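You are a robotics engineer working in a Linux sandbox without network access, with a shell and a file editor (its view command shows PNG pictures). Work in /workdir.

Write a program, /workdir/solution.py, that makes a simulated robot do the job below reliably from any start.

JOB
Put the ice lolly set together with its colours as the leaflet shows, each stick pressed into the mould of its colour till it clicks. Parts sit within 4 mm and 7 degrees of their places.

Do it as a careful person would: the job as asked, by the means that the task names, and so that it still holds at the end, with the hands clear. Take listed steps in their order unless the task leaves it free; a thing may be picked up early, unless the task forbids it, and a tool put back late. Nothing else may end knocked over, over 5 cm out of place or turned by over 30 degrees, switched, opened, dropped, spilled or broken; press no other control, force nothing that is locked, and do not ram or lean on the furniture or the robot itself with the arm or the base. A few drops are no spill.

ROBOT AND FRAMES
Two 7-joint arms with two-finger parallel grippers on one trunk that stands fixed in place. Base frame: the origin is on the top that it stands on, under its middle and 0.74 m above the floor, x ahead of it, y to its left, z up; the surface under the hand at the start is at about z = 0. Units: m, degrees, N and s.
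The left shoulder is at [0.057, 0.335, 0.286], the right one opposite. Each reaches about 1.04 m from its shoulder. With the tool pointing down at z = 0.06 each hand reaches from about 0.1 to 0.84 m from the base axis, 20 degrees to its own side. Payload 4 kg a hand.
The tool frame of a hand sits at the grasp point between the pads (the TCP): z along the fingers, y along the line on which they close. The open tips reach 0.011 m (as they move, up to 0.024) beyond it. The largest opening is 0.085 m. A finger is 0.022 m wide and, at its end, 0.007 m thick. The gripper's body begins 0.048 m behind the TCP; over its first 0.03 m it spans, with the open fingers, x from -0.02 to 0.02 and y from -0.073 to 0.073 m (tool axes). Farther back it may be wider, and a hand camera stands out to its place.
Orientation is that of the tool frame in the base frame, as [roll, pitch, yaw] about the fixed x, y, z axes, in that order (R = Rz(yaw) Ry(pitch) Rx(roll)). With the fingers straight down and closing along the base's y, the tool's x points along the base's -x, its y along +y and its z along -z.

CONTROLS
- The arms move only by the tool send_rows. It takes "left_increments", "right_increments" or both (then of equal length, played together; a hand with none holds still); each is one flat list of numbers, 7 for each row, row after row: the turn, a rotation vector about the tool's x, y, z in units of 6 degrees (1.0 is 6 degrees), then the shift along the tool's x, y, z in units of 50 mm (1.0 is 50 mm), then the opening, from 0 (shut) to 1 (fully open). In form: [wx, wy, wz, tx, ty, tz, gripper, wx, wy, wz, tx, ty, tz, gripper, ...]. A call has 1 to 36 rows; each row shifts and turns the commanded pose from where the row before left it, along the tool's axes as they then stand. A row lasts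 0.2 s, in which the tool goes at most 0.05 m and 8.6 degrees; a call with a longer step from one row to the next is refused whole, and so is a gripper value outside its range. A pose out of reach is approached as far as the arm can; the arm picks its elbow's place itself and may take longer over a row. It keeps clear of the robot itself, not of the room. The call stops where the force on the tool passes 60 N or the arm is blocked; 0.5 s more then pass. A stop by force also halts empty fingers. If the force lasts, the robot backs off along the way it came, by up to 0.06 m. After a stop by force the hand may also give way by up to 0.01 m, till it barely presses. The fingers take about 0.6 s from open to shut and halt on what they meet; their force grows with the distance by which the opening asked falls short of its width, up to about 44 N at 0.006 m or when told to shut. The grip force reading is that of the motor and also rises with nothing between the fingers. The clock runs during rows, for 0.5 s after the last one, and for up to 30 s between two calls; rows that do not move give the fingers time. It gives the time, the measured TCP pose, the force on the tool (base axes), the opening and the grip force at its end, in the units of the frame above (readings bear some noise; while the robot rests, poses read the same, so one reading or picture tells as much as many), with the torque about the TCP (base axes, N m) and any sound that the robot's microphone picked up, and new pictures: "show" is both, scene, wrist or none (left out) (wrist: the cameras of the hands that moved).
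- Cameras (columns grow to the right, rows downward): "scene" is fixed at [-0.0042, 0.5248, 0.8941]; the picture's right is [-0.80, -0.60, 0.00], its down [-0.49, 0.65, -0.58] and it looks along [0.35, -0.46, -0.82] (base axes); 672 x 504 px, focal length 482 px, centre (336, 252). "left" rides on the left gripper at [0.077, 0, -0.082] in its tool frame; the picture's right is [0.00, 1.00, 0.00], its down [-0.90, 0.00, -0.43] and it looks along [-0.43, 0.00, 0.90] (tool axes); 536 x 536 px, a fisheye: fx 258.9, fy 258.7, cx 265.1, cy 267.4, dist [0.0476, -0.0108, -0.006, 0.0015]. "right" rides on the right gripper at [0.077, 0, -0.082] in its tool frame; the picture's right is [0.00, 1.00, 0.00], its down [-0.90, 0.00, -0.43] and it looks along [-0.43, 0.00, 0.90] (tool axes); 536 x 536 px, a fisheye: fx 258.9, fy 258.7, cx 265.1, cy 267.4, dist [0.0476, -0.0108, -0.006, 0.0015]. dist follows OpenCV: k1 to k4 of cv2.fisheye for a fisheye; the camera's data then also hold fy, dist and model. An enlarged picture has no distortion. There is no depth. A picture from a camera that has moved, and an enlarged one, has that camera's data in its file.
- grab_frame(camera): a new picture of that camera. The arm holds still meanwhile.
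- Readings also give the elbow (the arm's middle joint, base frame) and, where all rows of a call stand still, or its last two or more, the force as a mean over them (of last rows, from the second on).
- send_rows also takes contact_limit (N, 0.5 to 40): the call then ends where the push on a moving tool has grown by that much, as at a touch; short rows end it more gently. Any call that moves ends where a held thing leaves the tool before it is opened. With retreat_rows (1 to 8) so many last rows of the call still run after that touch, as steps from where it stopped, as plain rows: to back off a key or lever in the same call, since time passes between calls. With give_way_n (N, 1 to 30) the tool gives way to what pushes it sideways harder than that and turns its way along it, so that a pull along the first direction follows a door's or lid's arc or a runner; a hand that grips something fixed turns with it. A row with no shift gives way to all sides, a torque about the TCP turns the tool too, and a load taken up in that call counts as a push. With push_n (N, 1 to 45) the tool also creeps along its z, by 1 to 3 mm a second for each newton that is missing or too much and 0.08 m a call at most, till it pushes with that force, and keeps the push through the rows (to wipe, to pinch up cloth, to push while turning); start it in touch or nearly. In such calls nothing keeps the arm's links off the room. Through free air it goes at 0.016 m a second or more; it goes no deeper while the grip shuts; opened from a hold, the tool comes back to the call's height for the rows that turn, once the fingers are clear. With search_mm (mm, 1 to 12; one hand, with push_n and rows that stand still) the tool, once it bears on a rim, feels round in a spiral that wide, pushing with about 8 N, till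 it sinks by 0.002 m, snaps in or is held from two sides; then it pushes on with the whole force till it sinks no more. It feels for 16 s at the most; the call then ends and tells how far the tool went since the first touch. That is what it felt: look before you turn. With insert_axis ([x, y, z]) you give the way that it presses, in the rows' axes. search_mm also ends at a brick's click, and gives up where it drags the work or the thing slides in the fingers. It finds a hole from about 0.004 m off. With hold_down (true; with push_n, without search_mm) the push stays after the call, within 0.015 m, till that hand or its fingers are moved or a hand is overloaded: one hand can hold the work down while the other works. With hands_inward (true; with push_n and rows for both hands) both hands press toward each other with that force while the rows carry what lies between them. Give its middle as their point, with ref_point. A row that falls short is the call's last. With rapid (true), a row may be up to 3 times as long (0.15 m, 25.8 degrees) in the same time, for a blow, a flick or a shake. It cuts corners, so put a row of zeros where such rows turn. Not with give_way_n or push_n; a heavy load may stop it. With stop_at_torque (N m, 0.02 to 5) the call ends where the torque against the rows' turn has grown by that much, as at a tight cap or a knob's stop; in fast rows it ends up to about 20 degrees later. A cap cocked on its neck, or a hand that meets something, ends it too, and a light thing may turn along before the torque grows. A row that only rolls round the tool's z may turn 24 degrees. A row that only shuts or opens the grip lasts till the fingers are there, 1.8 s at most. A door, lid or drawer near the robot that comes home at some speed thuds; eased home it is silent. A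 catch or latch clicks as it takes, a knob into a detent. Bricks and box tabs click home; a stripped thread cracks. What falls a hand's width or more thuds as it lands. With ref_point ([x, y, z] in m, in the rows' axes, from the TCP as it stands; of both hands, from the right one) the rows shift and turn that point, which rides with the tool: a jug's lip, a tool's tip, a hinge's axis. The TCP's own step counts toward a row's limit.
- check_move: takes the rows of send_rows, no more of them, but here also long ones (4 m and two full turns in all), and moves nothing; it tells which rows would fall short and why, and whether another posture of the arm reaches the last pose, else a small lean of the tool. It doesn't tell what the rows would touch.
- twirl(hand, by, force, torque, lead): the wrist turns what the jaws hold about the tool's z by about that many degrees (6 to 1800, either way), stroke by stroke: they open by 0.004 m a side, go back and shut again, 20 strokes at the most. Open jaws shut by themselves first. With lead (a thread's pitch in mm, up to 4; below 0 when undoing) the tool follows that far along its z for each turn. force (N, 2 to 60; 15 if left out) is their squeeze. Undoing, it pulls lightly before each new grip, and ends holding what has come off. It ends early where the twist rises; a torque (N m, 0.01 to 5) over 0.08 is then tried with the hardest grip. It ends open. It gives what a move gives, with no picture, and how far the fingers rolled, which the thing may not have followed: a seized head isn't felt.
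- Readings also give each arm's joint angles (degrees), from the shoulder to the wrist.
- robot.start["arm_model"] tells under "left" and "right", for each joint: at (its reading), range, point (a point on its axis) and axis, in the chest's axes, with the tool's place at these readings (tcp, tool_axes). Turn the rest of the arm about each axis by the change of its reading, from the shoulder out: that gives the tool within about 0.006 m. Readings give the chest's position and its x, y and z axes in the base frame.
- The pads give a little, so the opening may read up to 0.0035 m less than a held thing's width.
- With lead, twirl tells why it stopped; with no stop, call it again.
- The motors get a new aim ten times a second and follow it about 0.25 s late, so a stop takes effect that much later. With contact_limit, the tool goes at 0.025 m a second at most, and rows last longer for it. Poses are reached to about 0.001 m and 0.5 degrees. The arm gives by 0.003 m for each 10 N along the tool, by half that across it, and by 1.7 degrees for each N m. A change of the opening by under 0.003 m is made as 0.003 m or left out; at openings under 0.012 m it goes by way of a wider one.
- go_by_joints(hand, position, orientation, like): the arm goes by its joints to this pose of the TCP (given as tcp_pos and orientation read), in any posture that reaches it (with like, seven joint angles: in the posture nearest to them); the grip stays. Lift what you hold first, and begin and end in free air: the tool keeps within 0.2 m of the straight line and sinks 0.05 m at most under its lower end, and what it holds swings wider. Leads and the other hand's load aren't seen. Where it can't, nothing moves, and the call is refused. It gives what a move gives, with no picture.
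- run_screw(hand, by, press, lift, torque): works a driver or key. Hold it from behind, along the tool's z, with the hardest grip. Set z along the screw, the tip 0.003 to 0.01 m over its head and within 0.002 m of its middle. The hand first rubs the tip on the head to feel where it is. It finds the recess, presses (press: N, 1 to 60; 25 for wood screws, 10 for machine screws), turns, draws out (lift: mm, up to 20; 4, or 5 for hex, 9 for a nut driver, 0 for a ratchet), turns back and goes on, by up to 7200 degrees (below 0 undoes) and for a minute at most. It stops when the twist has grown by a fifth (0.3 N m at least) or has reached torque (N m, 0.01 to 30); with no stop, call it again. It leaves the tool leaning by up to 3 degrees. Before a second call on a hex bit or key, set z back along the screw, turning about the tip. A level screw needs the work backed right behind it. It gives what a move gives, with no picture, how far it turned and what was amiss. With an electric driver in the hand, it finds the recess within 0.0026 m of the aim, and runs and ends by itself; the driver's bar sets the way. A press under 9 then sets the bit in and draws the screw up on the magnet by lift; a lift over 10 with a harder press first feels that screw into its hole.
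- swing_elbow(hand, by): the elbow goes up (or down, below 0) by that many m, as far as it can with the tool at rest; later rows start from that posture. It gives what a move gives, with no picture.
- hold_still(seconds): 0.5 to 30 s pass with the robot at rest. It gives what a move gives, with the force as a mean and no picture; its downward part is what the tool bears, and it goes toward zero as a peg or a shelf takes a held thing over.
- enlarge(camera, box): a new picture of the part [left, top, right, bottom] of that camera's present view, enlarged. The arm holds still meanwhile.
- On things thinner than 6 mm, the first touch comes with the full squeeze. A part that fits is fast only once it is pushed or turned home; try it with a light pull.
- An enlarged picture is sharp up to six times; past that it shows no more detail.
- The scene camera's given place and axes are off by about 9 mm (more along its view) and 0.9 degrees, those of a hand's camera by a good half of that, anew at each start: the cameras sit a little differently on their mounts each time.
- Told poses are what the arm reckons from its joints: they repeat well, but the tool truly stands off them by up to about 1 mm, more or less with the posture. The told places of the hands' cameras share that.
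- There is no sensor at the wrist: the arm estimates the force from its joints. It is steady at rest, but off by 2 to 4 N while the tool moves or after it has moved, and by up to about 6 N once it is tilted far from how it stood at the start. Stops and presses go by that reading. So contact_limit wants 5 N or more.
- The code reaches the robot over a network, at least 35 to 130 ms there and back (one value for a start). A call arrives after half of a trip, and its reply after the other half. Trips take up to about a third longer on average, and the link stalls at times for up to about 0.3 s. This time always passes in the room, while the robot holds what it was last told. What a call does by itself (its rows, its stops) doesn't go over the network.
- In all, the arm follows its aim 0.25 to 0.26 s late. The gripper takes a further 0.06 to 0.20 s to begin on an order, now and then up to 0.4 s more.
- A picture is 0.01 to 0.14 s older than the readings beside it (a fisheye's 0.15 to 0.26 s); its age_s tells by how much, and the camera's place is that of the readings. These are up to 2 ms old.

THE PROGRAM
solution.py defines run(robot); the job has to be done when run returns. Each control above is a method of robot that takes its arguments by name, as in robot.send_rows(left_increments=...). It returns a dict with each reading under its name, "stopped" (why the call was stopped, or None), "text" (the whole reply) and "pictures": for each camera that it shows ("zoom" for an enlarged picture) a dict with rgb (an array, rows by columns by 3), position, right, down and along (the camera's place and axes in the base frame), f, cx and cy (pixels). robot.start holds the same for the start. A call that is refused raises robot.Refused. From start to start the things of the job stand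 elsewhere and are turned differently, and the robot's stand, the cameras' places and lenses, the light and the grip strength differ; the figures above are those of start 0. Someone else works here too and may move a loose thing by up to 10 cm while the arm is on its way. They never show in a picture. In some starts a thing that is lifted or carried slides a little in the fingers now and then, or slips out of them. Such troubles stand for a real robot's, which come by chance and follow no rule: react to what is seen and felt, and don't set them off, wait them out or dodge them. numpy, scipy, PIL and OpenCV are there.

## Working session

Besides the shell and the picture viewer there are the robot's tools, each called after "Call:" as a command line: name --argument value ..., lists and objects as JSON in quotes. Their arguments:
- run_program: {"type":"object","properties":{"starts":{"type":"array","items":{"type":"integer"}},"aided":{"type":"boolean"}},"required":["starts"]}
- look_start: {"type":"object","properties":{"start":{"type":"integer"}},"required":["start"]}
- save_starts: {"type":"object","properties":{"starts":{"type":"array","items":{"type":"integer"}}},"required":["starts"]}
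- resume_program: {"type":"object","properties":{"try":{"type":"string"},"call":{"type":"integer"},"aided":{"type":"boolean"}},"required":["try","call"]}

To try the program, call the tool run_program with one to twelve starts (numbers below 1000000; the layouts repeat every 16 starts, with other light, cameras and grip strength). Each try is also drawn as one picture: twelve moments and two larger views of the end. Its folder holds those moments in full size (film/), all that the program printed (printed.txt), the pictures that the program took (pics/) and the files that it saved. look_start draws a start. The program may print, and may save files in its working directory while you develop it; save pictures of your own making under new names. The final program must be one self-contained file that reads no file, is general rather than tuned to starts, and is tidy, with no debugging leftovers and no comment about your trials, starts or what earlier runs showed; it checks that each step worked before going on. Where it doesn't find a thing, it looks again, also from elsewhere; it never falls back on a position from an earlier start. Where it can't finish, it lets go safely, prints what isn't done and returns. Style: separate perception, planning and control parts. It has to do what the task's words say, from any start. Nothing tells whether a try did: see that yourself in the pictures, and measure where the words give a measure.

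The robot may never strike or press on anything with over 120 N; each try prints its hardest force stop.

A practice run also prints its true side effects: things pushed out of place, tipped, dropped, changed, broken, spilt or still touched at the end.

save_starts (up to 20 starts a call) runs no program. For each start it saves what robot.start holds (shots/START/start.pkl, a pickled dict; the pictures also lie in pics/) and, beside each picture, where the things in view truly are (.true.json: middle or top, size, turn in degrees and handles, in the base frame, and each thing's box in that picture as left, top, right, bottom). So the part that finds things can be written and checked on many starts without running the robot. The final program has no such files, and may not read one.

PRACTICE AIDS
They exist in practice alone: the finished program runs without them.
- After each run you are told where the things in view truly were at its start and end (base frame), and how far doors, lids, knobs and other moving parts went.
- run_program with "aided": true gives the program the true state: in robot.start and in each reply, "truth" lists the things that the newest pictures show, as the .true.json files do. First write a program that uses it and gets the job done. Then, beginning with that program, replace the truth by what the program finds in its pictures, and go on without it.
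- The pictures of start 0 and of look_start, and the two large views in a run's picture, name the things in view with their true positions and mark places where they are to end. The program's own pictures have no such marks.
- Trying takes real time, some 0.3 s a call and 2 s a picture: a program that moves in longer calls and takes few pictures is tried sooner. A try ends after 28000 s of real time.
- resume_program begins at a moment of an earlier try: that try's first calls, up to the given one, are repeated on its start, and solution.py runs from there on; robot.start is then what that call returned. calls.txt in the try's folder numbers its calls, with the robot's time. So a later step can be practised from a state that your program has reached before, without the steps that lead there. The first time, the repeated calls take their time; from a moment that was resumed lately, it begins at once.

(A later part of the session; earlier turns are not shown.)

```bash
cd /workdir && sed -n 335,470p runs/024_start34/log.txt | cut -c1-230
```

```text
 1024 PLAN #648 red stick ('1.0', None, None, 'left p0 lean1 pen0') 0.2s
 1034 STRESS drop red stick (500.5 124.0 236.1|66.8 0.3 179.8)
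 1036    #652 send l {} [500.7 153.2 249.4] F [ 2.1 -2.6 -0.8] w26.0  heard: thud
 1038 PRINT Looking everything over: the red stick slipped out of the left hand.
 1038  look_at [309.6  21.9   5. ]
 1060    refit rack v193 q0.86 f0.93 n771 (310.4 21.1 51.2|-0.0 0.0 -90.2) shift [ 0.9 -0.8  0.5  0.   0.   0.  -0.1] 
 1060    seated orange stick v193 q0.82 f0.89 n171 (343.8 22.0 85.9|-0.2 0.2 -90.6) shift [ 0.4  1.   0.9  0.2  0.2 -0.4 -0.5] 
 1060    seated orange stick v193 q0.84 f0.91 n171 (343.8 22.0 86.1|-0.2 0.1 -90.5) shift [ 0.4  1.   1.1  0.1  0.2 -0.3 -0.5] 
 1060    seated red mould v193 q0.66 f0.65 n250 (342.7 85.6 5.7|-0.8 -1.0 -90.6) shift [-0.1 -0.3  0.6 -1.   0.8 -0.5 -0.3] 
 1060    seated red mould v193 q0.65 f0.65 n260 (341.6 84.4 5.8|-1.6 -1.9 -90.6) shift [-0.4 -0.6  0.7 -1.9  1.6 -0.4 -0.3] 
 1060    seated yellow mould v193 q0.75 f0.79 n273 (343.9 -45.5 5.2|-0.1 0.2 -90.5) shift [ 0.8 -0.7  0.2  0.2  0.1 -0.3  0.1] 
 1060    seated yellow mould v193 q0.77 f0.80 n273 (343.5 -45.4 5.2|-0.4 0.2 -90.5) shift [ 0.7 -0.7  0.2  0.2  0.4 -0.3  0.1] 
 1060    seated green mould v193 q0.58 f0.72 n240 (279.6 86.1 5.3|1.1 -1.0 -91.3) shift [ 0.8 -0.   0.3 -1.  -1.1 -1.1 -0.2] 
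 1060    seated green mould v193 q0.59 f0.79 n237 (283.1 83.5 5.7|3.8 -2.7 -92.1) shift [ 1.6 -0.8  0.5 -2.7 -3.7 -1.8 -0.4] 
 1060    seated blue mould v193 q0.62 f0.76 n252 (278.3 22.1 5.3|0.7 -0.2 -90.1) shift [ 0.1  1.1  0.3 -0.2 -0.7  0.1  0.1] 
 1060    seated blue mould v193 q0.65 f0.79 n263 (279.1 22.8 5.3|1.3 0.3 -90.0) shift [ 0.3  1.2  0.3  0.3 -1.3  0.2  0.1] 
 1060    seated purple mould v193 q0.64 f0.77 n268 (279.1 -43.0 5.2|0.8 0.5 -90.5) shift [ 1.   1.4  0.2  0.5 -0.8 -0.3 -0. ] 
 1060    seated purple mould v193 q0.66 f0.78 n266 (279.3 -41.8 5.1|0.9 1.4 -90.6) shift [ 1.1  1.6  0.1  1.4 -0.9 -0.5 -0. ] 
 1060 LOCATE red stick
 1060  look_at [500. 140.   0.]
 1065    best red stick v195 q0.88 f0.97 n185 (490.2 42.4 15.2|106.0 -0.0 45.5) shift [-1.  -0.2 -0.3 -0.  -0.   1.2 -0.3] 1.3s
 1065   TRUTH red lolly stick ([0.482, 0.048, 0.018], 46.0, 106) mine (490.2 42.4 15.2|106.0 -0.0 45.5)
 1065 PLAN #666 red stick ('4.0', 'right p2 lean1 pen0', 'left p0 lean38 pen0', 'left p0 lean0 pen0') 0.7s
 1078    refit red stick v197 q0.83 f0.81 n239 (488.1 42.2 15.2|106.0 -0.0 45.5) shift [-2.1 -0.2 -0.3  0.   0.   0.  -0.2] 
 1083    refit red stick v199 q0.89 f0.87 n509 (488.0 42.3 14.8|106.0 -0.0 45.5) shift [-0.1  0.1 -0.7 -0.  -0.  -0.1 -0.2] 
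 1086    #680 send r {'contact_limit': 6.0} [463.7  66.1  40.4] F [ 0.9 -0.9  0.7] w32.8 
 1090 PLAN #682 red stick ('3.8', None, 'left p0 lean37 pen0', 'left p0 lean0 pen0') 0.3s
 1102    held red stick v201 q0.80 f0.89 n240 (501.3 249.1 127.9|37.2 0.3 178.8) shift [ 0.3  0.3  1.3 -1.3  0.3  0.  -0.2] 0.8s
 1102    held red stick v203 q0.00 f0.31 n120 (502.9 245.1 83.9|104.8 1.2 -179.3) shift [-0.7  2.  -0.7  0.6  2.3 -0.7 -0. ] 1.2s
 1102 PRINT Trying again: it is unclear how the red stick sits in the right hand.
 1102 PLAN #690 red stick ('3.6', None, 'left p0 lean37 pen0', 'left p0 lean0 pen0') 0.2s
 1111    held red stick v205 q0.83 f0.93 n242 (501.3 249.1 127.8|37.2 0.6 178.5) shift [-0.1 -0.1 -0.  -0.4 -0.  -0.2 -0.2] 0.8s
 1111    held red stick v207 q0.00 f0.33 n136 (502.0 242.9 71.9|110.2 1.1 174.5) shift [ 0.7 -2.1  0.1 -5.2 -3.   2.3  0. ] 1.3s
 1111 PRINT Trying again: it is unclear how the red stick sits in the right hand.
 1111 PLAN #697 red stick ('3.6', None, 'left p0 lean37 pen0', 'left p0 lean0 pen0') 0.2s
 1120    held red stick v209 q0.83 f0.90 n242 (501.4 249.0 128.0|37.2 0.9 178.3) shift [ 0.1 -0.1 -0.  -0.4  0.  -0.2 -0.2] 0.9s
 1120    held red stick v211 q0.00 f0.27 n110 (501.2 252.7 97.3|82.9 1.1 -179.3) shift [-0.9  0.9  1.3  1.3 -0.7  0.   0. ] 1.4s
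 1120 PRINT Trying again: it is unclear how the red stick sits in the right hand.
 1131    #707 go_b r {} [509.2 357.6 125.9] F [-14.1  -4.7   2.6] w4.4 stopped : the force on the tool passed its limit at 69 N (the readings are from after the 
 1131 PRINT Looking everything over: the right arm was stopped on its way.
 1141    #709 send r {'contact_limit': 6.0} [486.7 148.   26.2] F [-0.1 -1.3  1. ] w11.7 
 1143  look_at [310.4  21.1   5. ]
 1162    refit rack v214 q0.85 f0.96 n695 (308.8 21.8 51.1|-0.0 0.1 -90.2) shift [-1.6  0.7  0.4  0.1  0.  -0.1 -0.1] 
 1162    seated orange stick v214 q0.83 f0.90 n178 (342.0 22.8 85.3|-0.7 0.1 -90.4) shift [ 0.4  1.1  0.3  0.1  0.7 -0.2 -0.3] 
 1162    seated orange stick v214 q0.83 f0.90 n181 (342.0 22.8 85.2|-1.1 0.1 -90.6) shift [ 0.5  1.1  0.2  0.2  1.1 -0.4 -0.3] 
 1162    seated red mould v214 q0.81 f0.90 n285 (342.1 87.9 5.6|0.0 0.0 -90.6) shift [ 0.   0.2  0.6  0.  -0.  -0.4 -0.2] 
 1162    seated red mould v214 q0.81 f0.87 n285 (342.9 87.5 5.6|0.6 -0.2 -90.7) shift [ 0.2  0.1  0.6 -0.2 -0.6 -0.5 -0.2] 
 1162    seated yellow mould v214 q0.79 f0.85 n255 (341.9 -44.8 5.0|-0.1 0.4 -90.1) shift [ 0.6 -0.8 -0.   0.4  0.1  0.2  0. ] 
 1162    seated yellow mould v214 q0.81 f0.87 n256 (341.7 -44.3 5.0|-0.3 0.7 -90.0) shift [ 0.5 -0.7 -0.   0.7  0.3  0.3  0. ] 
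 1162    seated green mould v214 q0.70 f0.82 n279 (277.6 88.2 5.7|1.0 0.0 -92.1) shift [ 0.6  0.3  0.6 -0.  -1.  -1.8 -0.1] 
 1162    seated green mould v214 q0.68 f0.81 n278 (277.7 88.3 5.7|1.0 0.1 -92.3) shift [ 0.6  0.3  0.7  0.1 -1.  -2.  -0.1] 
 1162    seated blue mould v214 q0.65 f0.81 n261 (275.8 22.9 5.3|0.2 -0.1 -90.2) shift [-0.2  1.1  0.3 -0.1 -0.2  0.1 -0.2] 
 1162    seated blue mould v214 q0.64 f0.80 n262 (275.9 23.2 5.3|0.3 0.1 -90.2) shift [-0.2  1.2  0.3  0.1 -0.3  0.  -0.1] 
 1162    seated purple mould v214 q0.67 f0.82 n247 (277.3 -42.5 5.2|0.8 0.5 -90.5) shift [ 1.   1.1  0.2  0.5 -0.8 -0.2 -0.2] 
 1162    seated purple mould v214 q0.68 f0.86 n246 (277.4 -41.2 5.3|0.9 1.4 -90.7) shift [ 1.   1.5  0.2  1.3 -0.9 -0.4 -0.2] 
 1162 LOCATE red stick
 1162  look_at [520. 180.   0.]
 1166    DOUBT green stick v215 q0.39 f0.85 n60 (431.9 -52.4 15.4|106.0 0.0 -146.9) shift [ 2.4  0.9 -0.  -0.  -0.  -7.4 -0.1] 
 1170    best red stick v216 q0.86 f0.94 n184 (563.6 229.9 18.1|111.7 -0.9 -39.1) shift [ 0.9  0.6 -4.4  3.8 -4.2  0.  -0.3] 1.0s
 1170   TRUTH red lolly stick ([0.569, 0.236, 0.022], 141.0, 111) mine (563.6 229.9 18.1|111.7 -0.9 -39.1)
 1170 PLAN #722 red stick ('3.9', 'left p2 lean7 pen0', 'right p0 lean68 pen0', 'right p0 lean0 pen0') 0.7s
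 1183    DOUBT red stick v217 q0.00 f0.44 n75 (564.9 226.8 18.1|111.6 -0.9 -35.9) shift [ 1.8 -3.5  0.  -0.   0.   3.2  0. ] 
 1183   ABSENT v217 ['red stick']
 1183 PRINT Trying again: the red stick is not where it was.
 1183 LOCATE red stick
 1183  look_at [560. 220.   0.]
 1187    best red stick v220 q0.41 f0.66 n47 (398.0 111.1 110.1|140.0 -0.0 -72.0) shift [ 2.1 -8.4 -0.  -0.  -0.   9.8  0. ] 2.1s
 1187  look_at [390.7 108.8 101. ]
 1194    best red stick v222 q0.21 f0.21 n174 (369.2 100.0 92.1|-180.0 0.0 83.6) shift [-3.4  2.8  0.1 -0.   0.  -1.  -0. ] 3.2s
 1194  look_at [700. 420.   0.]
 1203    best red stick v224 q0.22 f0.25 n171 (364.2 87.6 92.0|-180.0 -0.0 45.3) shift [-4.4 -1.6 -0.   0.   0.   5.  -0. ] 4.3s
 1203  look_at [840.  80.   0.]
 1211    DOUBT leaflet v225 q0.06 f0.13 n225 (642.0 -62.2 1.3|0.1 0.1 -91.1) shift [-7.8  0.5 -0.   0.   0.  -0.8  0. ] 
 1211   ABSENT v225 ['leaflet']
 1214    DOUBT leaflet v226 q0.05 f0.08 n246 (643.6 -56.3 1.3|0.1 0.1 -92.5) shift [-6.1  6.  -0.1  0.  -0.  -2.2 -0.1] 
 1214   ABSENT v226 ['leaflet']
 1214    best red stick v226 q0.22 f0.25 n171 (364.2 87.6 92.0|-180.0 -0.0 45.3) shift [-4.4 -1.6 -0.   0.   0.   5.  -0. ] 4.9s
 1214  look_at [ 460. -100.    0.]
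 1224    best red stick v228 q0.18 f0.25 n247 (364.1 87.8 92.0|-180.0 -0.0 41.0) shift [-4.5 -1.4  0.   0.   0.   0.7  0.3] 6.1s
 1224  look_at [260. 460.   0.]
 1239    best red stick v230 q0.18 f0.25 n247 (364.1 87.8 92.0|-180.0 -0.0 41.0) shift [-4.5 -1.4  0.   0.   0.   0.7  0.3] 6.9s
 1239  look_at [220.   0.   0.]
 1257    best red stick v232 q0.14 f0.24 n414 (349.4 72.9 94.6|77.0 0.0 -162.0) shift [ 1.2 -1.2  0.   0.  -0.  -3.6  0.1] 7.4s
 1257  look_at [780. 600.   0.]
 1274    best red stick v234 q0.14 f0.24 n414 (349.4 72.9 94.6|77.0 0.0 -162.0) shift [ 1.2 -1.2  0.   0.  -0.  -3.6  0.1] 8.5s
 1274  look_at [ 60. 400.   0.]
 1295    best red stick v236 q0.15 f0.26 n408 (349.5 72.8 94.7|77.0 0.0 -163.3) shift [-1.8 -0.   0.1 -0.  -0.  -0.8  0.1] 13.0s
 1295  look_at [ 500. -380.    0.]
 1322    best red stick v238 q0.15 f0.26 n408 (349.5 72.8 94.7|77.0 0.0 -163.3) shift [-1.8 -0.   0.1 -0.  -0.  -0.8  0.1] 14.7s
 1322  look_at [-40.  60.   0.]
 1360    best red stick v240 q0.14 f0.28 n417 (351.1 74.8 95.5|106.0 -0.0 -170.7) shift [ 1.2 -5.8 -0.1 -0.   0.  -0.2  0. ] 16.0s
 1360  look_at [ 140. -440.    0.]
 1400    best red stick v242 q0.14 f0.28 n417 (351.1 74.8 95.5|106.0 -0.0 -170.7) shift [ 1.2 -5.8 -0.1 -0.   0.  -0.2  0. ] 17.4s
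 1400  look_at [ 820. -560.    0.]
 1431    best red stick v244 q0.14 f0.28 n417 (351.1 74.8 95.5|106.0 -0.0 -170.7) shift [ 1.2 -5.8 -0.1 -0.   0.  -0.2  0. ] 18.9s
 1431  look_at [-60. 300.   0.]
 1464 PRINT Looking everything over: the red stick is nowhere to be seen.
 1464  look_at [308.8  21.8   5. ]
 1482    refit rack v249 q0.84 f0.93 n747 (310.6 21.0 51.1|-0.0 0.0 -90.2) shift [ 1.9 -0.7  0.4  0.   0.   0.  -0.1] 
 1482    seated orange stick v249 q0.83 f0.89 n170 (344.0 22.0 85.2|-0.3 -0.1 -90.5) shift [ 0.4  1.1  0.2 -0.1  0.3 -0.2 -0.2] 
 1482    seated orange stick v249 q0.83 f0.90 n171 (343.9 22.0 85.3|-0.9 -0.1 -90.5) shift [ 0.5  1.1  0.3 -0.1  0.9 -0.2 -0.3] 
 1482    seated red mould v249 q0.73 f0.82 n250 (343.1 85.9 5.4|-0.7 -0.9 -91.0) shift [-0.  -0.1  0.4 -0.9  0.7 -0.8 -0.3] 
 1482    seated red mould v249 q0.73 f0.77 n260 (341.3 84.2 5.5|-2.1 -2.1 -90.9) shift [-0.4 -0.5  0.4 -2.1  2.1 -0.7 -0.4] 
 1482    seated yellow mould v249 q0.80 f0.85 n273 (344.3 -45.6 5.3|0.2 0.1 -90.3) shift [ 0.7 -0.7  0.3  0.1 -0.2 -0.1  0.2] 
 1482    seated yellow mould v249 q0.80 f0.85 n273 (345.4 -44.7 5.2|1.0 0.8 -90.2) shift [ 1.  -0.5  0.2  0.8 -1.   0.   0.1] 
 1482    seated green mould v249 q0.59 f0.78 n240 (279.7 85.6 5.3|1.1 -1.3 -91.6) shift [ 0.7 -0.2  0.3 -1.3 -1.1 -1.3 -0.2] 
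 1482    seated green mould v249 q0.64 f0.84 n241 (281.1 83.8 5.6|2.2 -2.5 -91.2) shift [ 1.  -0.8  0.5 -2.5 -2.1 -1.  -0.2] 
 1482    seated blue mould v249 q0.63 f0.78 n254 (278.6 22.5 5.6|0.9 0.3 -90.2) shift [ 0.1  1.1  0.6  0.3 -0.9  0.   0. ] 
 1482    seated blue mould v249 q0.65 f0.79 n264 (279.7 22.7 5.6|1.7 0.4 -90.2) shift [ 0.3  1.1  0.6  0.4 -1.7  0.1  0. ] 
 1482    seated purple mould v249 q0.64 f0.75 n267 (279.4 -43.1 5.5|1.0 0.5 -90.6) shift [ 1.1  1.2  0.5  0.5 -1.  -0.4 -0. ] 
 1482    seated purple mould v249 q0.64 f0.81 n267 (279.7 -42.5 5.7|1.2 0.9 -90.9) shift [ 1.1  1.4  0.6  0.9 -1.2 -0.7 -0. ] 
 1482 LOCATE leaflet
 1482  look_at [660. -60.   0.]
 1490    best leaflet v251 q0.35 f0.38 n217 (843.3 56.7 0.9|-0.0 0.0 -9.7) shift [ -5.5 -18.1   0.    0.    0.   -9.6  -0. ] 2.7s
 1490  look_at [846.6  76.1  35.8]
 1499    best leaflet v253 q0.65 f0.45 n447 (860.2 -110.8 -1.2|0.0 0.0 -90.1) shift [ 20.5  36.7  -0.2  -0.   -0.  -10.    0.2] 5.2s
 1499  look_at [ 879.9 -110.9   33.6]
 1511    best leaflet v255 q0.29 f0.19 n786 (928.6 99.9 0.7|0.0 -0.1 0.7) shift [-16.8  -0.1  -0.1   0.   -0.   10.    0. ] 7.4s
 1511  look_at [928.3 119.6  35.5]
 1526    best leaflet v257 q0.53 f0.21 n1132 (860.4 -111.3 -0.5|-0.0 -0.1 -90.0) shift [ 20.4  36.7  -0.2   0.   -0.  -10.    0.4] 10.8s
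 1526  look_at [ 880.1 -111.2   34.3]
 1545    best leaflet v259 q0.45 f0.16 n1507 (868.6 -110.6 -4.7|0.3 0.1 -90.2) shift [  0.5  35.1  -0.4   0.   -0.  -10.    0.3] 13.6s
 1545  look_at [ 580. -300.    0.]
 1568    best leaflet v261 q0.44 f0.16 n1668 (868.4 -110.5 -4.0|0.2 0.1 -90.2) shift [ 20.5 -10.5  -0.6   0.   -0.   10.    0.2] 15.5s
 1568  look_at [300. 180.   0.]
 1593    best leaflet v263 q0.51 f0.61 n450 (674.1 424.6 0.3|0.3 0.2 -89.8) shift [ 17.6  40.7   0.    0.    0.  -11.    0.4] 12.3s
 1593  look_at [693.6 424.5  35.3]
 1614    best leaflet v265 q0.71 f0.69 n772 (670.2 428.0 4.0|-0.2 0.0 -90.4) shift [-0.3  0.6  1.3  0.   0.  -0.1  0.7] 2.4s
 1614   TRUTH leaflet ([0.765, 0.427, 0.133], -90.0, 0) mine (670.2 428.0 4.0|-0.2 0.0 -90.4)
 1614 LOCATE red stick
 1614    best red stick v265 q0.17 f0.30 n135 (366.9 84.9 30.9|-180.0 70.0 -87.3) shift [-5.6  0.2  0.   0.  -0.  -8.1  0.2] 4.2s
 1614  look_at [ 220. -620.    0.]
 1635    best red stick v267 q0.17 f0.30 n135 (366.9 84.9 30.9|-180.0 70.0 -87.3) shift [-5.6  0.2  0.   0.  -0.  -8.1  0.2] 4.7s
 1635  look_at [ -80. -180.    0.]
 1656    best red stick v269 q0.11 f0.39 n141 (367.3 95.0 29.6|0.0 71.0 -94.7) shift [-5.6 -4.3 -0.   0.  -0.  -4.7  0.2] 13.2s
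 1656  look_at [-40. 340.   0.]
```

```bash
cd /workdir && cat src/p5_control.py
```

```text
# ======================================================================================
# Control
# ======================================================================================

LIGHT_PUSH, TOUCH, BUMP = 5.0, 6.0, 14.0


class Arm:
    """One arm with its gripper and camera. `readings` is shared by both arms."""

    def __init__(self, robot, hand, readings):
        self.robot, self.hand, self.readings = robot, hand, readings
        self.mount = Slack(.006, .6)
        self.asked_opening = 1.0
        self.load, self.grip = None, None
        self.heard_click = False

    @property
    def pose(self):
        pose = moved(*self.readings[f'{self.hand}_tcp_pos'])
        pose[:3, :3] = Rotation.from_euler(
            'xyz', self.readings[f'{self.hand}_orientation'], degrees=True).as_matrix()
        return pose

    @property
    def joints(self):
        return np.array(self.readings[f'{self.hand}_joint angles'])

    @property
    def width(self):
        return min(max(self.readings[f'{self.hand}_gripper_width'], 0.0), WIDEST)

    def body(self):
        """The hand with what it holds, in the tool frame."""
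        load = self.load.kind.solid.placed(inverse(self.grip.pose)) if self.load else Boxes()
        return gripper(self.width) + load

    def grips(self, width):
        """Whether the shut fingers stand as far apart as a thing of that width holds them."""
        return max(.0015, width - .006) < self.width < width + .006

    def _note(self, reply):
        self.readings.update({key: value for key, value in reply.items() if key != 'pictures'})
        self.heard_click |= 'snap' in reply['text'] or 'click' in reply['text']
        if self.load:
            self.load.pose = self.pose @ inverse(self.grip.pose)
            if self.width < max(.0015, self.grip.width - .008):
                dropped, self.load, self.grip = self.load, None, None
                dropped.lost = True
                raise Dropped(f'the {dropped.name} slipped out of the {self.hand} hand')
        return reply

    def _send(self, steps, **options):
        rows = [float(number) for step in steps for number in (*step, self.asked_opening)]
        return self._note(self.robot.send_rows(**{f'{self.hand}_increments': rows}, **options))

    def travel(self, stop, linkage):
        """Goes by the joints to a stop; if that is refused, follows the same way in straight steps."""
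        orientation = Rotation.from_matrix(stop.pose[:3, :3]).as_euler('xyz', degrees=True)
        try:
            self._note(self.robot.go_by_joints(hand=self.hand, position=stop.pose[:3, 3].tolist(),
                                               orientation=orientation.tolist(), like=stop.joints.tolist()))
        except self.robot.Refused:
            count = 2 + int(np.abs(stop.joints - self.joints).max() / 15)
            for pose in [*linkage.forward(np.linspace(self.joints, stop.joints, count))[2][1:-1], stop.pose]:
                self.settle(pose, .002)
        if difference(self.pose, stop.pose)[0] > .02:
            raise Trouble(f'the {self.hand} arm was stopped on its way')

    def glide(self, target, stride=0.02, **options):
        """Goes straight to a pose, by a stride and a turn to match in each row."""
        way = inverse(self.pose) @ target
        turn = rotation_vector(way)
        count = min(36, math.ceil(max(length(way[:3, 3]) / stride, math.degrees(length(turn)) / min(5, 1000 * stride), 1)))
        steps = [(*np.degrees(turn / count) / 6,
                  *Rotation.from_rotvec(-turn * row / count).apply(way[:3, 3]) / count / .05)
                 for row in range(count)]
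        return self._send(steps, **options)

    def settle(self, target, tolerance=0.0003):
        """Glides warily to a pose, and again until the readings agree with it."""
        for _ in range(4):
            distance, angle = difference(self.pose, target)
            if distance < tolerance and angle < 1000 * tolerance or self.feel(target, BUMP, .005)['stopped']:
                break
        if difference(self.pose, target)[0] > .004:
            raise Trouble(f'the {self.hand} arm does not get where it should')

    def feel(self, target, force=TOUCH, stride=.004):
        """Glides slowly to a pose, but only till the hand meets a force."""
        return self.glide(target, stride, contact_limit=force)

    def rise(self, height):
        self.glide(moved(z=height) @ self.pose, .012)

    def open(self, width):
        self.load, self.grip = None, None
        self.asked_opening = min(width / WIDEST, 1.0)
        self._send([np.zeros(6)])

    def shut(self):
        self.asked_opening = 0.0
        self._send([np.zeros(6)] * 2)

    def hold(self, thing, pose):
        """Notes that the fingers hold a thing, which now has that pose."""
        self.load, thing.pose = thing, pose
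        self.grip = Grip(inverse(pose) @ self.pose, self.width, self.width, 0)

    def picture(self):
        return self.robot.grab_frame(camera=self.hand)['pictures'][self.hand]

    def enlargement(self, square):
        return self.robot.enlarge(camera=self.hand, box=square)['pictures']['zoom']


class Body:
    """Both arms, each moved along planned ways."""

    def __init__(self, robot, things):
        readings = dict(robot.start)
        self.arms = {hand: Arm(robot, hand, readings) for hand in SIDE}
        self.planner = Planner(robot.start, self.arms, things)

    def go(self, arm, stop):
        if difference(arm.pose, stop.pose)[0] > .002 or np.abs(arm.joints - stop.joints).max() > 10:
            for waypoint in self.planner.route(arm.hand, stop):
                arm.travel(waypoint, self.planner.linkages[arm.hand])

    def park(self, arm):
        self.go(arm, self.planner.parking[arm.hand])

    def go_alone(self, arm, stop):
        self.park(self.arms[OTHER[arm.hand]])
        self.go(arm, stop)

    def view(self, arm, picture=None):
        blockers = sum(map(self.planner.arm_boxes, self.arms), STAND)
        return View(picture or arm.picture(), arm.mount, blockers)

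    def close_views(self, arm, thing):
        """A wide view, and an enlarged one of a thing in it unless that is large enough."""
        wide = self.view(arm)
        square = wide.square_round(apply(thing.pose, thing.kind.points))
        if square[2] - square[0] > 300:
            return [wide]
        wide.enlarged_for = thing
        return [wide, View(arm.enlargement(square), arm.mount, wide.blockers, wide.gains)]
```

```bash
cd /workdir && grep -n "leaflet" runs/024_start34/log.txt | cut -c1-200 | head -20; sed -n 1,30p runs/024_start34/log.txt | cut -c1-200; sed -n 700,712p runs/024_start34/calls.txt | cut -c1-300
```

```text
1:   67    best leaflet v12 q0.51 f0.45 n933 (649.4 -61.5 3.9|-0.0 0.4 -89.3) shift [-19.6 -37.    0.1   0.1   0.   10.1  -0.1] 9.7s
407: 1211    DOUBT leaflet v225 q0.06 f0.13 n225 (642.0 -62.2 1.3|0.1 0.1 -91.1) shift [-7.8  0.5 -0.   0.   0.  -0.8  0. ] 
408: 1211   ABSENT v225 ['leaflet']
409: 1214    DOUBT leaflet v226 q0.05 f0.08 n246 (643.6 -56.3 1.3|0.1 0.1 -92.5) shift [-6.1  6.  -0.1  0.  -0.  -2.2 -0.1] 
410: 1214   ABSENT v226 ['leaflet']
446: 1482 LOCATE leaflet
448: 1490    best leaflet v251 q0.35 f0.38 n217 (843.3 56.7 0.9|-0.0 0.0 -9.7) shift [ -5.5 -18.1   0.    0.    0.   -9.6  -0. ] 2.7s
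450: 1499    best leaflet v253 q0.65 f0.45 n447 (860.2 -110.8 -1.2|0.0 0.0 -90.1) shift [ 20.5  36.7  -0.2  -0.   -0.  -10.    0.2] 5.2s
452: 1511    best leaflet v255 q0.29 f0.19 n786 (928.6 99.9 0.7|0.0 -0.1 0.7) shift [-16.8  -0.1  -0.1   0.   -0.   10.    0. ] 7.4s
454: 1526    best leaflet v257 q0.53 f0.21 n1132 (860.4 -111.3 -0.5|-0.0 -0.1 -90.0) shift [ 20.4  36.7  -0.2   0.   -0.  -10.    0.4] 10.8s
456: 1545    best leaflet v259 q0.45 f0.16 n1507 (868.6 -110.6 -4.7|0.3 0.1 -90.2) shift [  0.5  35.1  -0.4   0.   -0.  -10.    0.3] 13.6s
458: 1568    best leaflet v261 q0.44 f0.16 n1668 (868.4 -110.5 -4.0|0.2 0.1 -90.2) shift [ 20.5 -10.5  -0.6   0.   -0.   10.    0.2] 15.5s
460: 1593    best leaflet v263 q0.51 f0.61 n450 (674.1 424.6 0.3|0.3 0.2 -89.8) shift [ 17.6  40.7   0.    0.    0.  -11.    0.4] 12.3s
462: 1614    best leaflet v265 q0.71 f0.69 n772 (670.2 428.0 4.0|-0.2 0.0 -90.4) shift [-0.3  0.6  1.3  0.   0.  -0.1  0.7] 2.4s
463: 1614   TRUTH leaflet ([0.765, 0.427, 0.133], -90.0, 0) mine (670.2 428.0 4.0|-0.2 0.0 -90.4)
   67    best leaflet v12 q0.51 f0.45 n933 (649.4 -61.5 3.9|-0.0 0.4 -89.3) shift [-19.6 -37.    0.1   0.1   0.   10.1  -0.1] 9.7s
   67   calibrated [array([-1.4, -4.9,  9.7,  0.2, -0.2,  0.3]), array([ 5.1, -5. ,  1.2,  0. , -0.7, -0.2])]
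   67    best draining block v12 q0.82 f0.85 n2046 (469.3 -254.0 -2.0|-0.0 -0.0 89.9) shift [-2.8  2.  -2.   0.  -0.  -0.5 -0.2] 0.9s
   67   calibrated [array([-0.2, -3.9,  7.2,  0.2, -0.4,  0.4]), array([ 3.3, -3. , -1.8,  0.1, -0.6, -0.1])]
   67    best rack v12 q0.98 f0.99 n2280 (253.5 -256.5 0.9|0.0 -0.0 17.7) shift [-2.5  1.5  0.9  0.  -0.  -0.9 -0.3] 0.7s
   67   calibrated [array([-0.8, -3.9,  7.6,  0.2, -0.3,  0.4]), array([ 3.5, -3.4, -1.1,  0.1, -0.6, -0.1])]
   67    best base v12 q0.94 f0.92 n2343 (310.2 20.9 -0.3|-0.0 0.0 90.2) shift [-1.8 -3.1 -0.3 -0.  -0.  -1.8  0.1] 0.7s
   67   calibrated [array([-0.9, -3.3,  6.4,  0.2, -0.2,  0.3]), array([ 3.2, -2.1, -2.1,  0.2, -0.6, -0.1])]
   67    best red mould v12 q0.80 f0.88 n454 (157.1 92.6 -0.4|-0.0 0.0 118.4) shift [ 1.1  0.6 -0.4  0.  -0.  -6.5 -0.3] 1.1s
   67    best orange mould v12 q0.78 f0.82 n362 (425.4 368.2 -0.2|0.0 -0.0 176.4) shift [ 1.4  0.2 -0.2 -0.   0.  33.7  0.1] 3.0s
   67    best yellow mould v12 q0.87 f0.94 n702 (462.9 92.0 -0.5|0.0 -0.0 98.4) shift [-1.1  0.  -0.5  0.   0.   4.8  0.2] 2.5s
   67    best green mould v12 q0.81 f0.88 n558 (556.0 150.1 -0.4|-0.0 -0.0 141.0) shift [ 0.  -1.9 -0.4  0.   0.   2.8 -0. ] 1.0s
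   67    best blue mould v12 q0.87 f0.92 n537 (590.2 -66.9 -0.4|0.0 -0.0 91.4) shift [  2.2   1.1  -0.4   0.    0.  -15.6  -0.1] 1.0s
   67    best purple mould v12 q0.75 f0.81 n407 (453.9 313.6 -0.3|0.0 -0.0 81.9) shift [-2.1  1.6 -0.3  0.   0.  37.3  0.2] 3.3s
   67    best red stick v12 q0.86 f0.92 n260 (578.7 -271.3 15.4|106.0 -0.0 129.8) shift [-0.5  0.1 -0.1 -0.   0.   0.8 -0.3] 1.9s
   67    best orange stick v12 q0.82 f0.91 n166 (585.9 -391.8 15.4|106.0 -0.0 -41.3) shift [ 2.3 -4.4 -0.1 -0.   0.   8.3 -0.2] 5.0s
   67    best yellow stick v12 q0.91 f0.94 n393 (578.0 -153.3 15.3|106.0 0.0 -166.3) shift [-0.7 -2.1 -0.2  0.   0.   0.2 -0.2] 5.2s
   67    best green stick v12 q0.81 f0.85 n544 (430.7 -52.4 15.5|106.0 0.0 -139.6) shift [-0.8  0.4 -0.1 -0.  -0.  -1.3 -0.5] 1.9s
   67    best blue stick v12 q0.83 f0.90 n248 (402.3 -400.3 15.4|106.0 -0.0 123.8) shift [-0.2  2.1 -0.1  0.  -0.   2.8 -0.2] 1.9s
   67    best purple stick v12 q0.91 f1.00 n209 (441.0 -254.1 61.7|-0.0 0.0 90.2) shift [ 1.   1.9 -0.3 -0.  -0.  -2.5 -0.3] 1.8s
   67    best first end v12 q0.82 f0.83 n346 (340.0 328.4 -0.3|-0.0 0.0 132.2) shift [ 4.  -3.6 -0.3  0.  -0.   0.4  0. ] 2.9s
   67    best second end v12 q0.83 f0.85 n496 (536.6 43.7 0.0|-0.0 -0.0 51.9) shift [ 0.6 -0.3  0.   0.  -0.  -3.8 -0.2] 2.9s
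   67 PLAN #26 first end ('1.8', 'right p0 lean15 pen0', None, 'right p0 lean15 pen0') 0.1s
  107    refit first end v14 q0.88 f0.96 n188 (338.5 327.3 -0.1|-0.0 0.0 132.1) shift [-1.5 -1.1 -0.1  0.  -0.  -0.   0.2] 
  110    refit first end v16 q0.92 f0.95 n392 (338.3 327.1 -0.1|-0.0 0.0 132.1) shift [-0.2 -0.2 -0.1  0.  -0.  -0.   0.2] 
  113    #38 send r {'contact_limit': 6.0} [336.2 324.8  45.6] F [-0.9 -0.5  0.6] w37.6 
  117 PLAN #40 first end ('1.2', None, None, 'right p0 lean15 pen0') 0.1s
  120    held first end v18 q0.86 f0.96 n156 (308.9 133.7 124.5|-0.3 -0.4 90.7) shift [-0.8 -0.1  0.3  0.4  0.3 -0.2  0. ] 0.8s
  120    refit base v18 q0.93 f0.99 n279 (309.3 21.5 -0.3|0.0 -0.0 -89.9) shift [-0.8  0.1 -0.2  0.   0.  -0.2  0.2] 
  126    held first end v20 q0.84 f0.94 n159 (308.8 133.3 29.8|0.1 0.4 89.9) shift [ 0.2  0.3 -0.6 -0.3 -0.1 -0.  -0.1] 0.8s
700 1120.3 s go_by_joints
701 1120.3 s grab_frame
702 1120.4 s enlarge
703 1121.4 s grab_frame
704 1121.5 s enlarge
705 1125.8 s go_by_joints
706 1128.8 s go_by_joints
707 1130.7 s go_by_joints
708 1135.3 s go_by_joints
709 1140.7 s send_rows
710 1141.6 s send_rows
711 1143.0 s send_rows
712 1145.7 s go_by_joints
```

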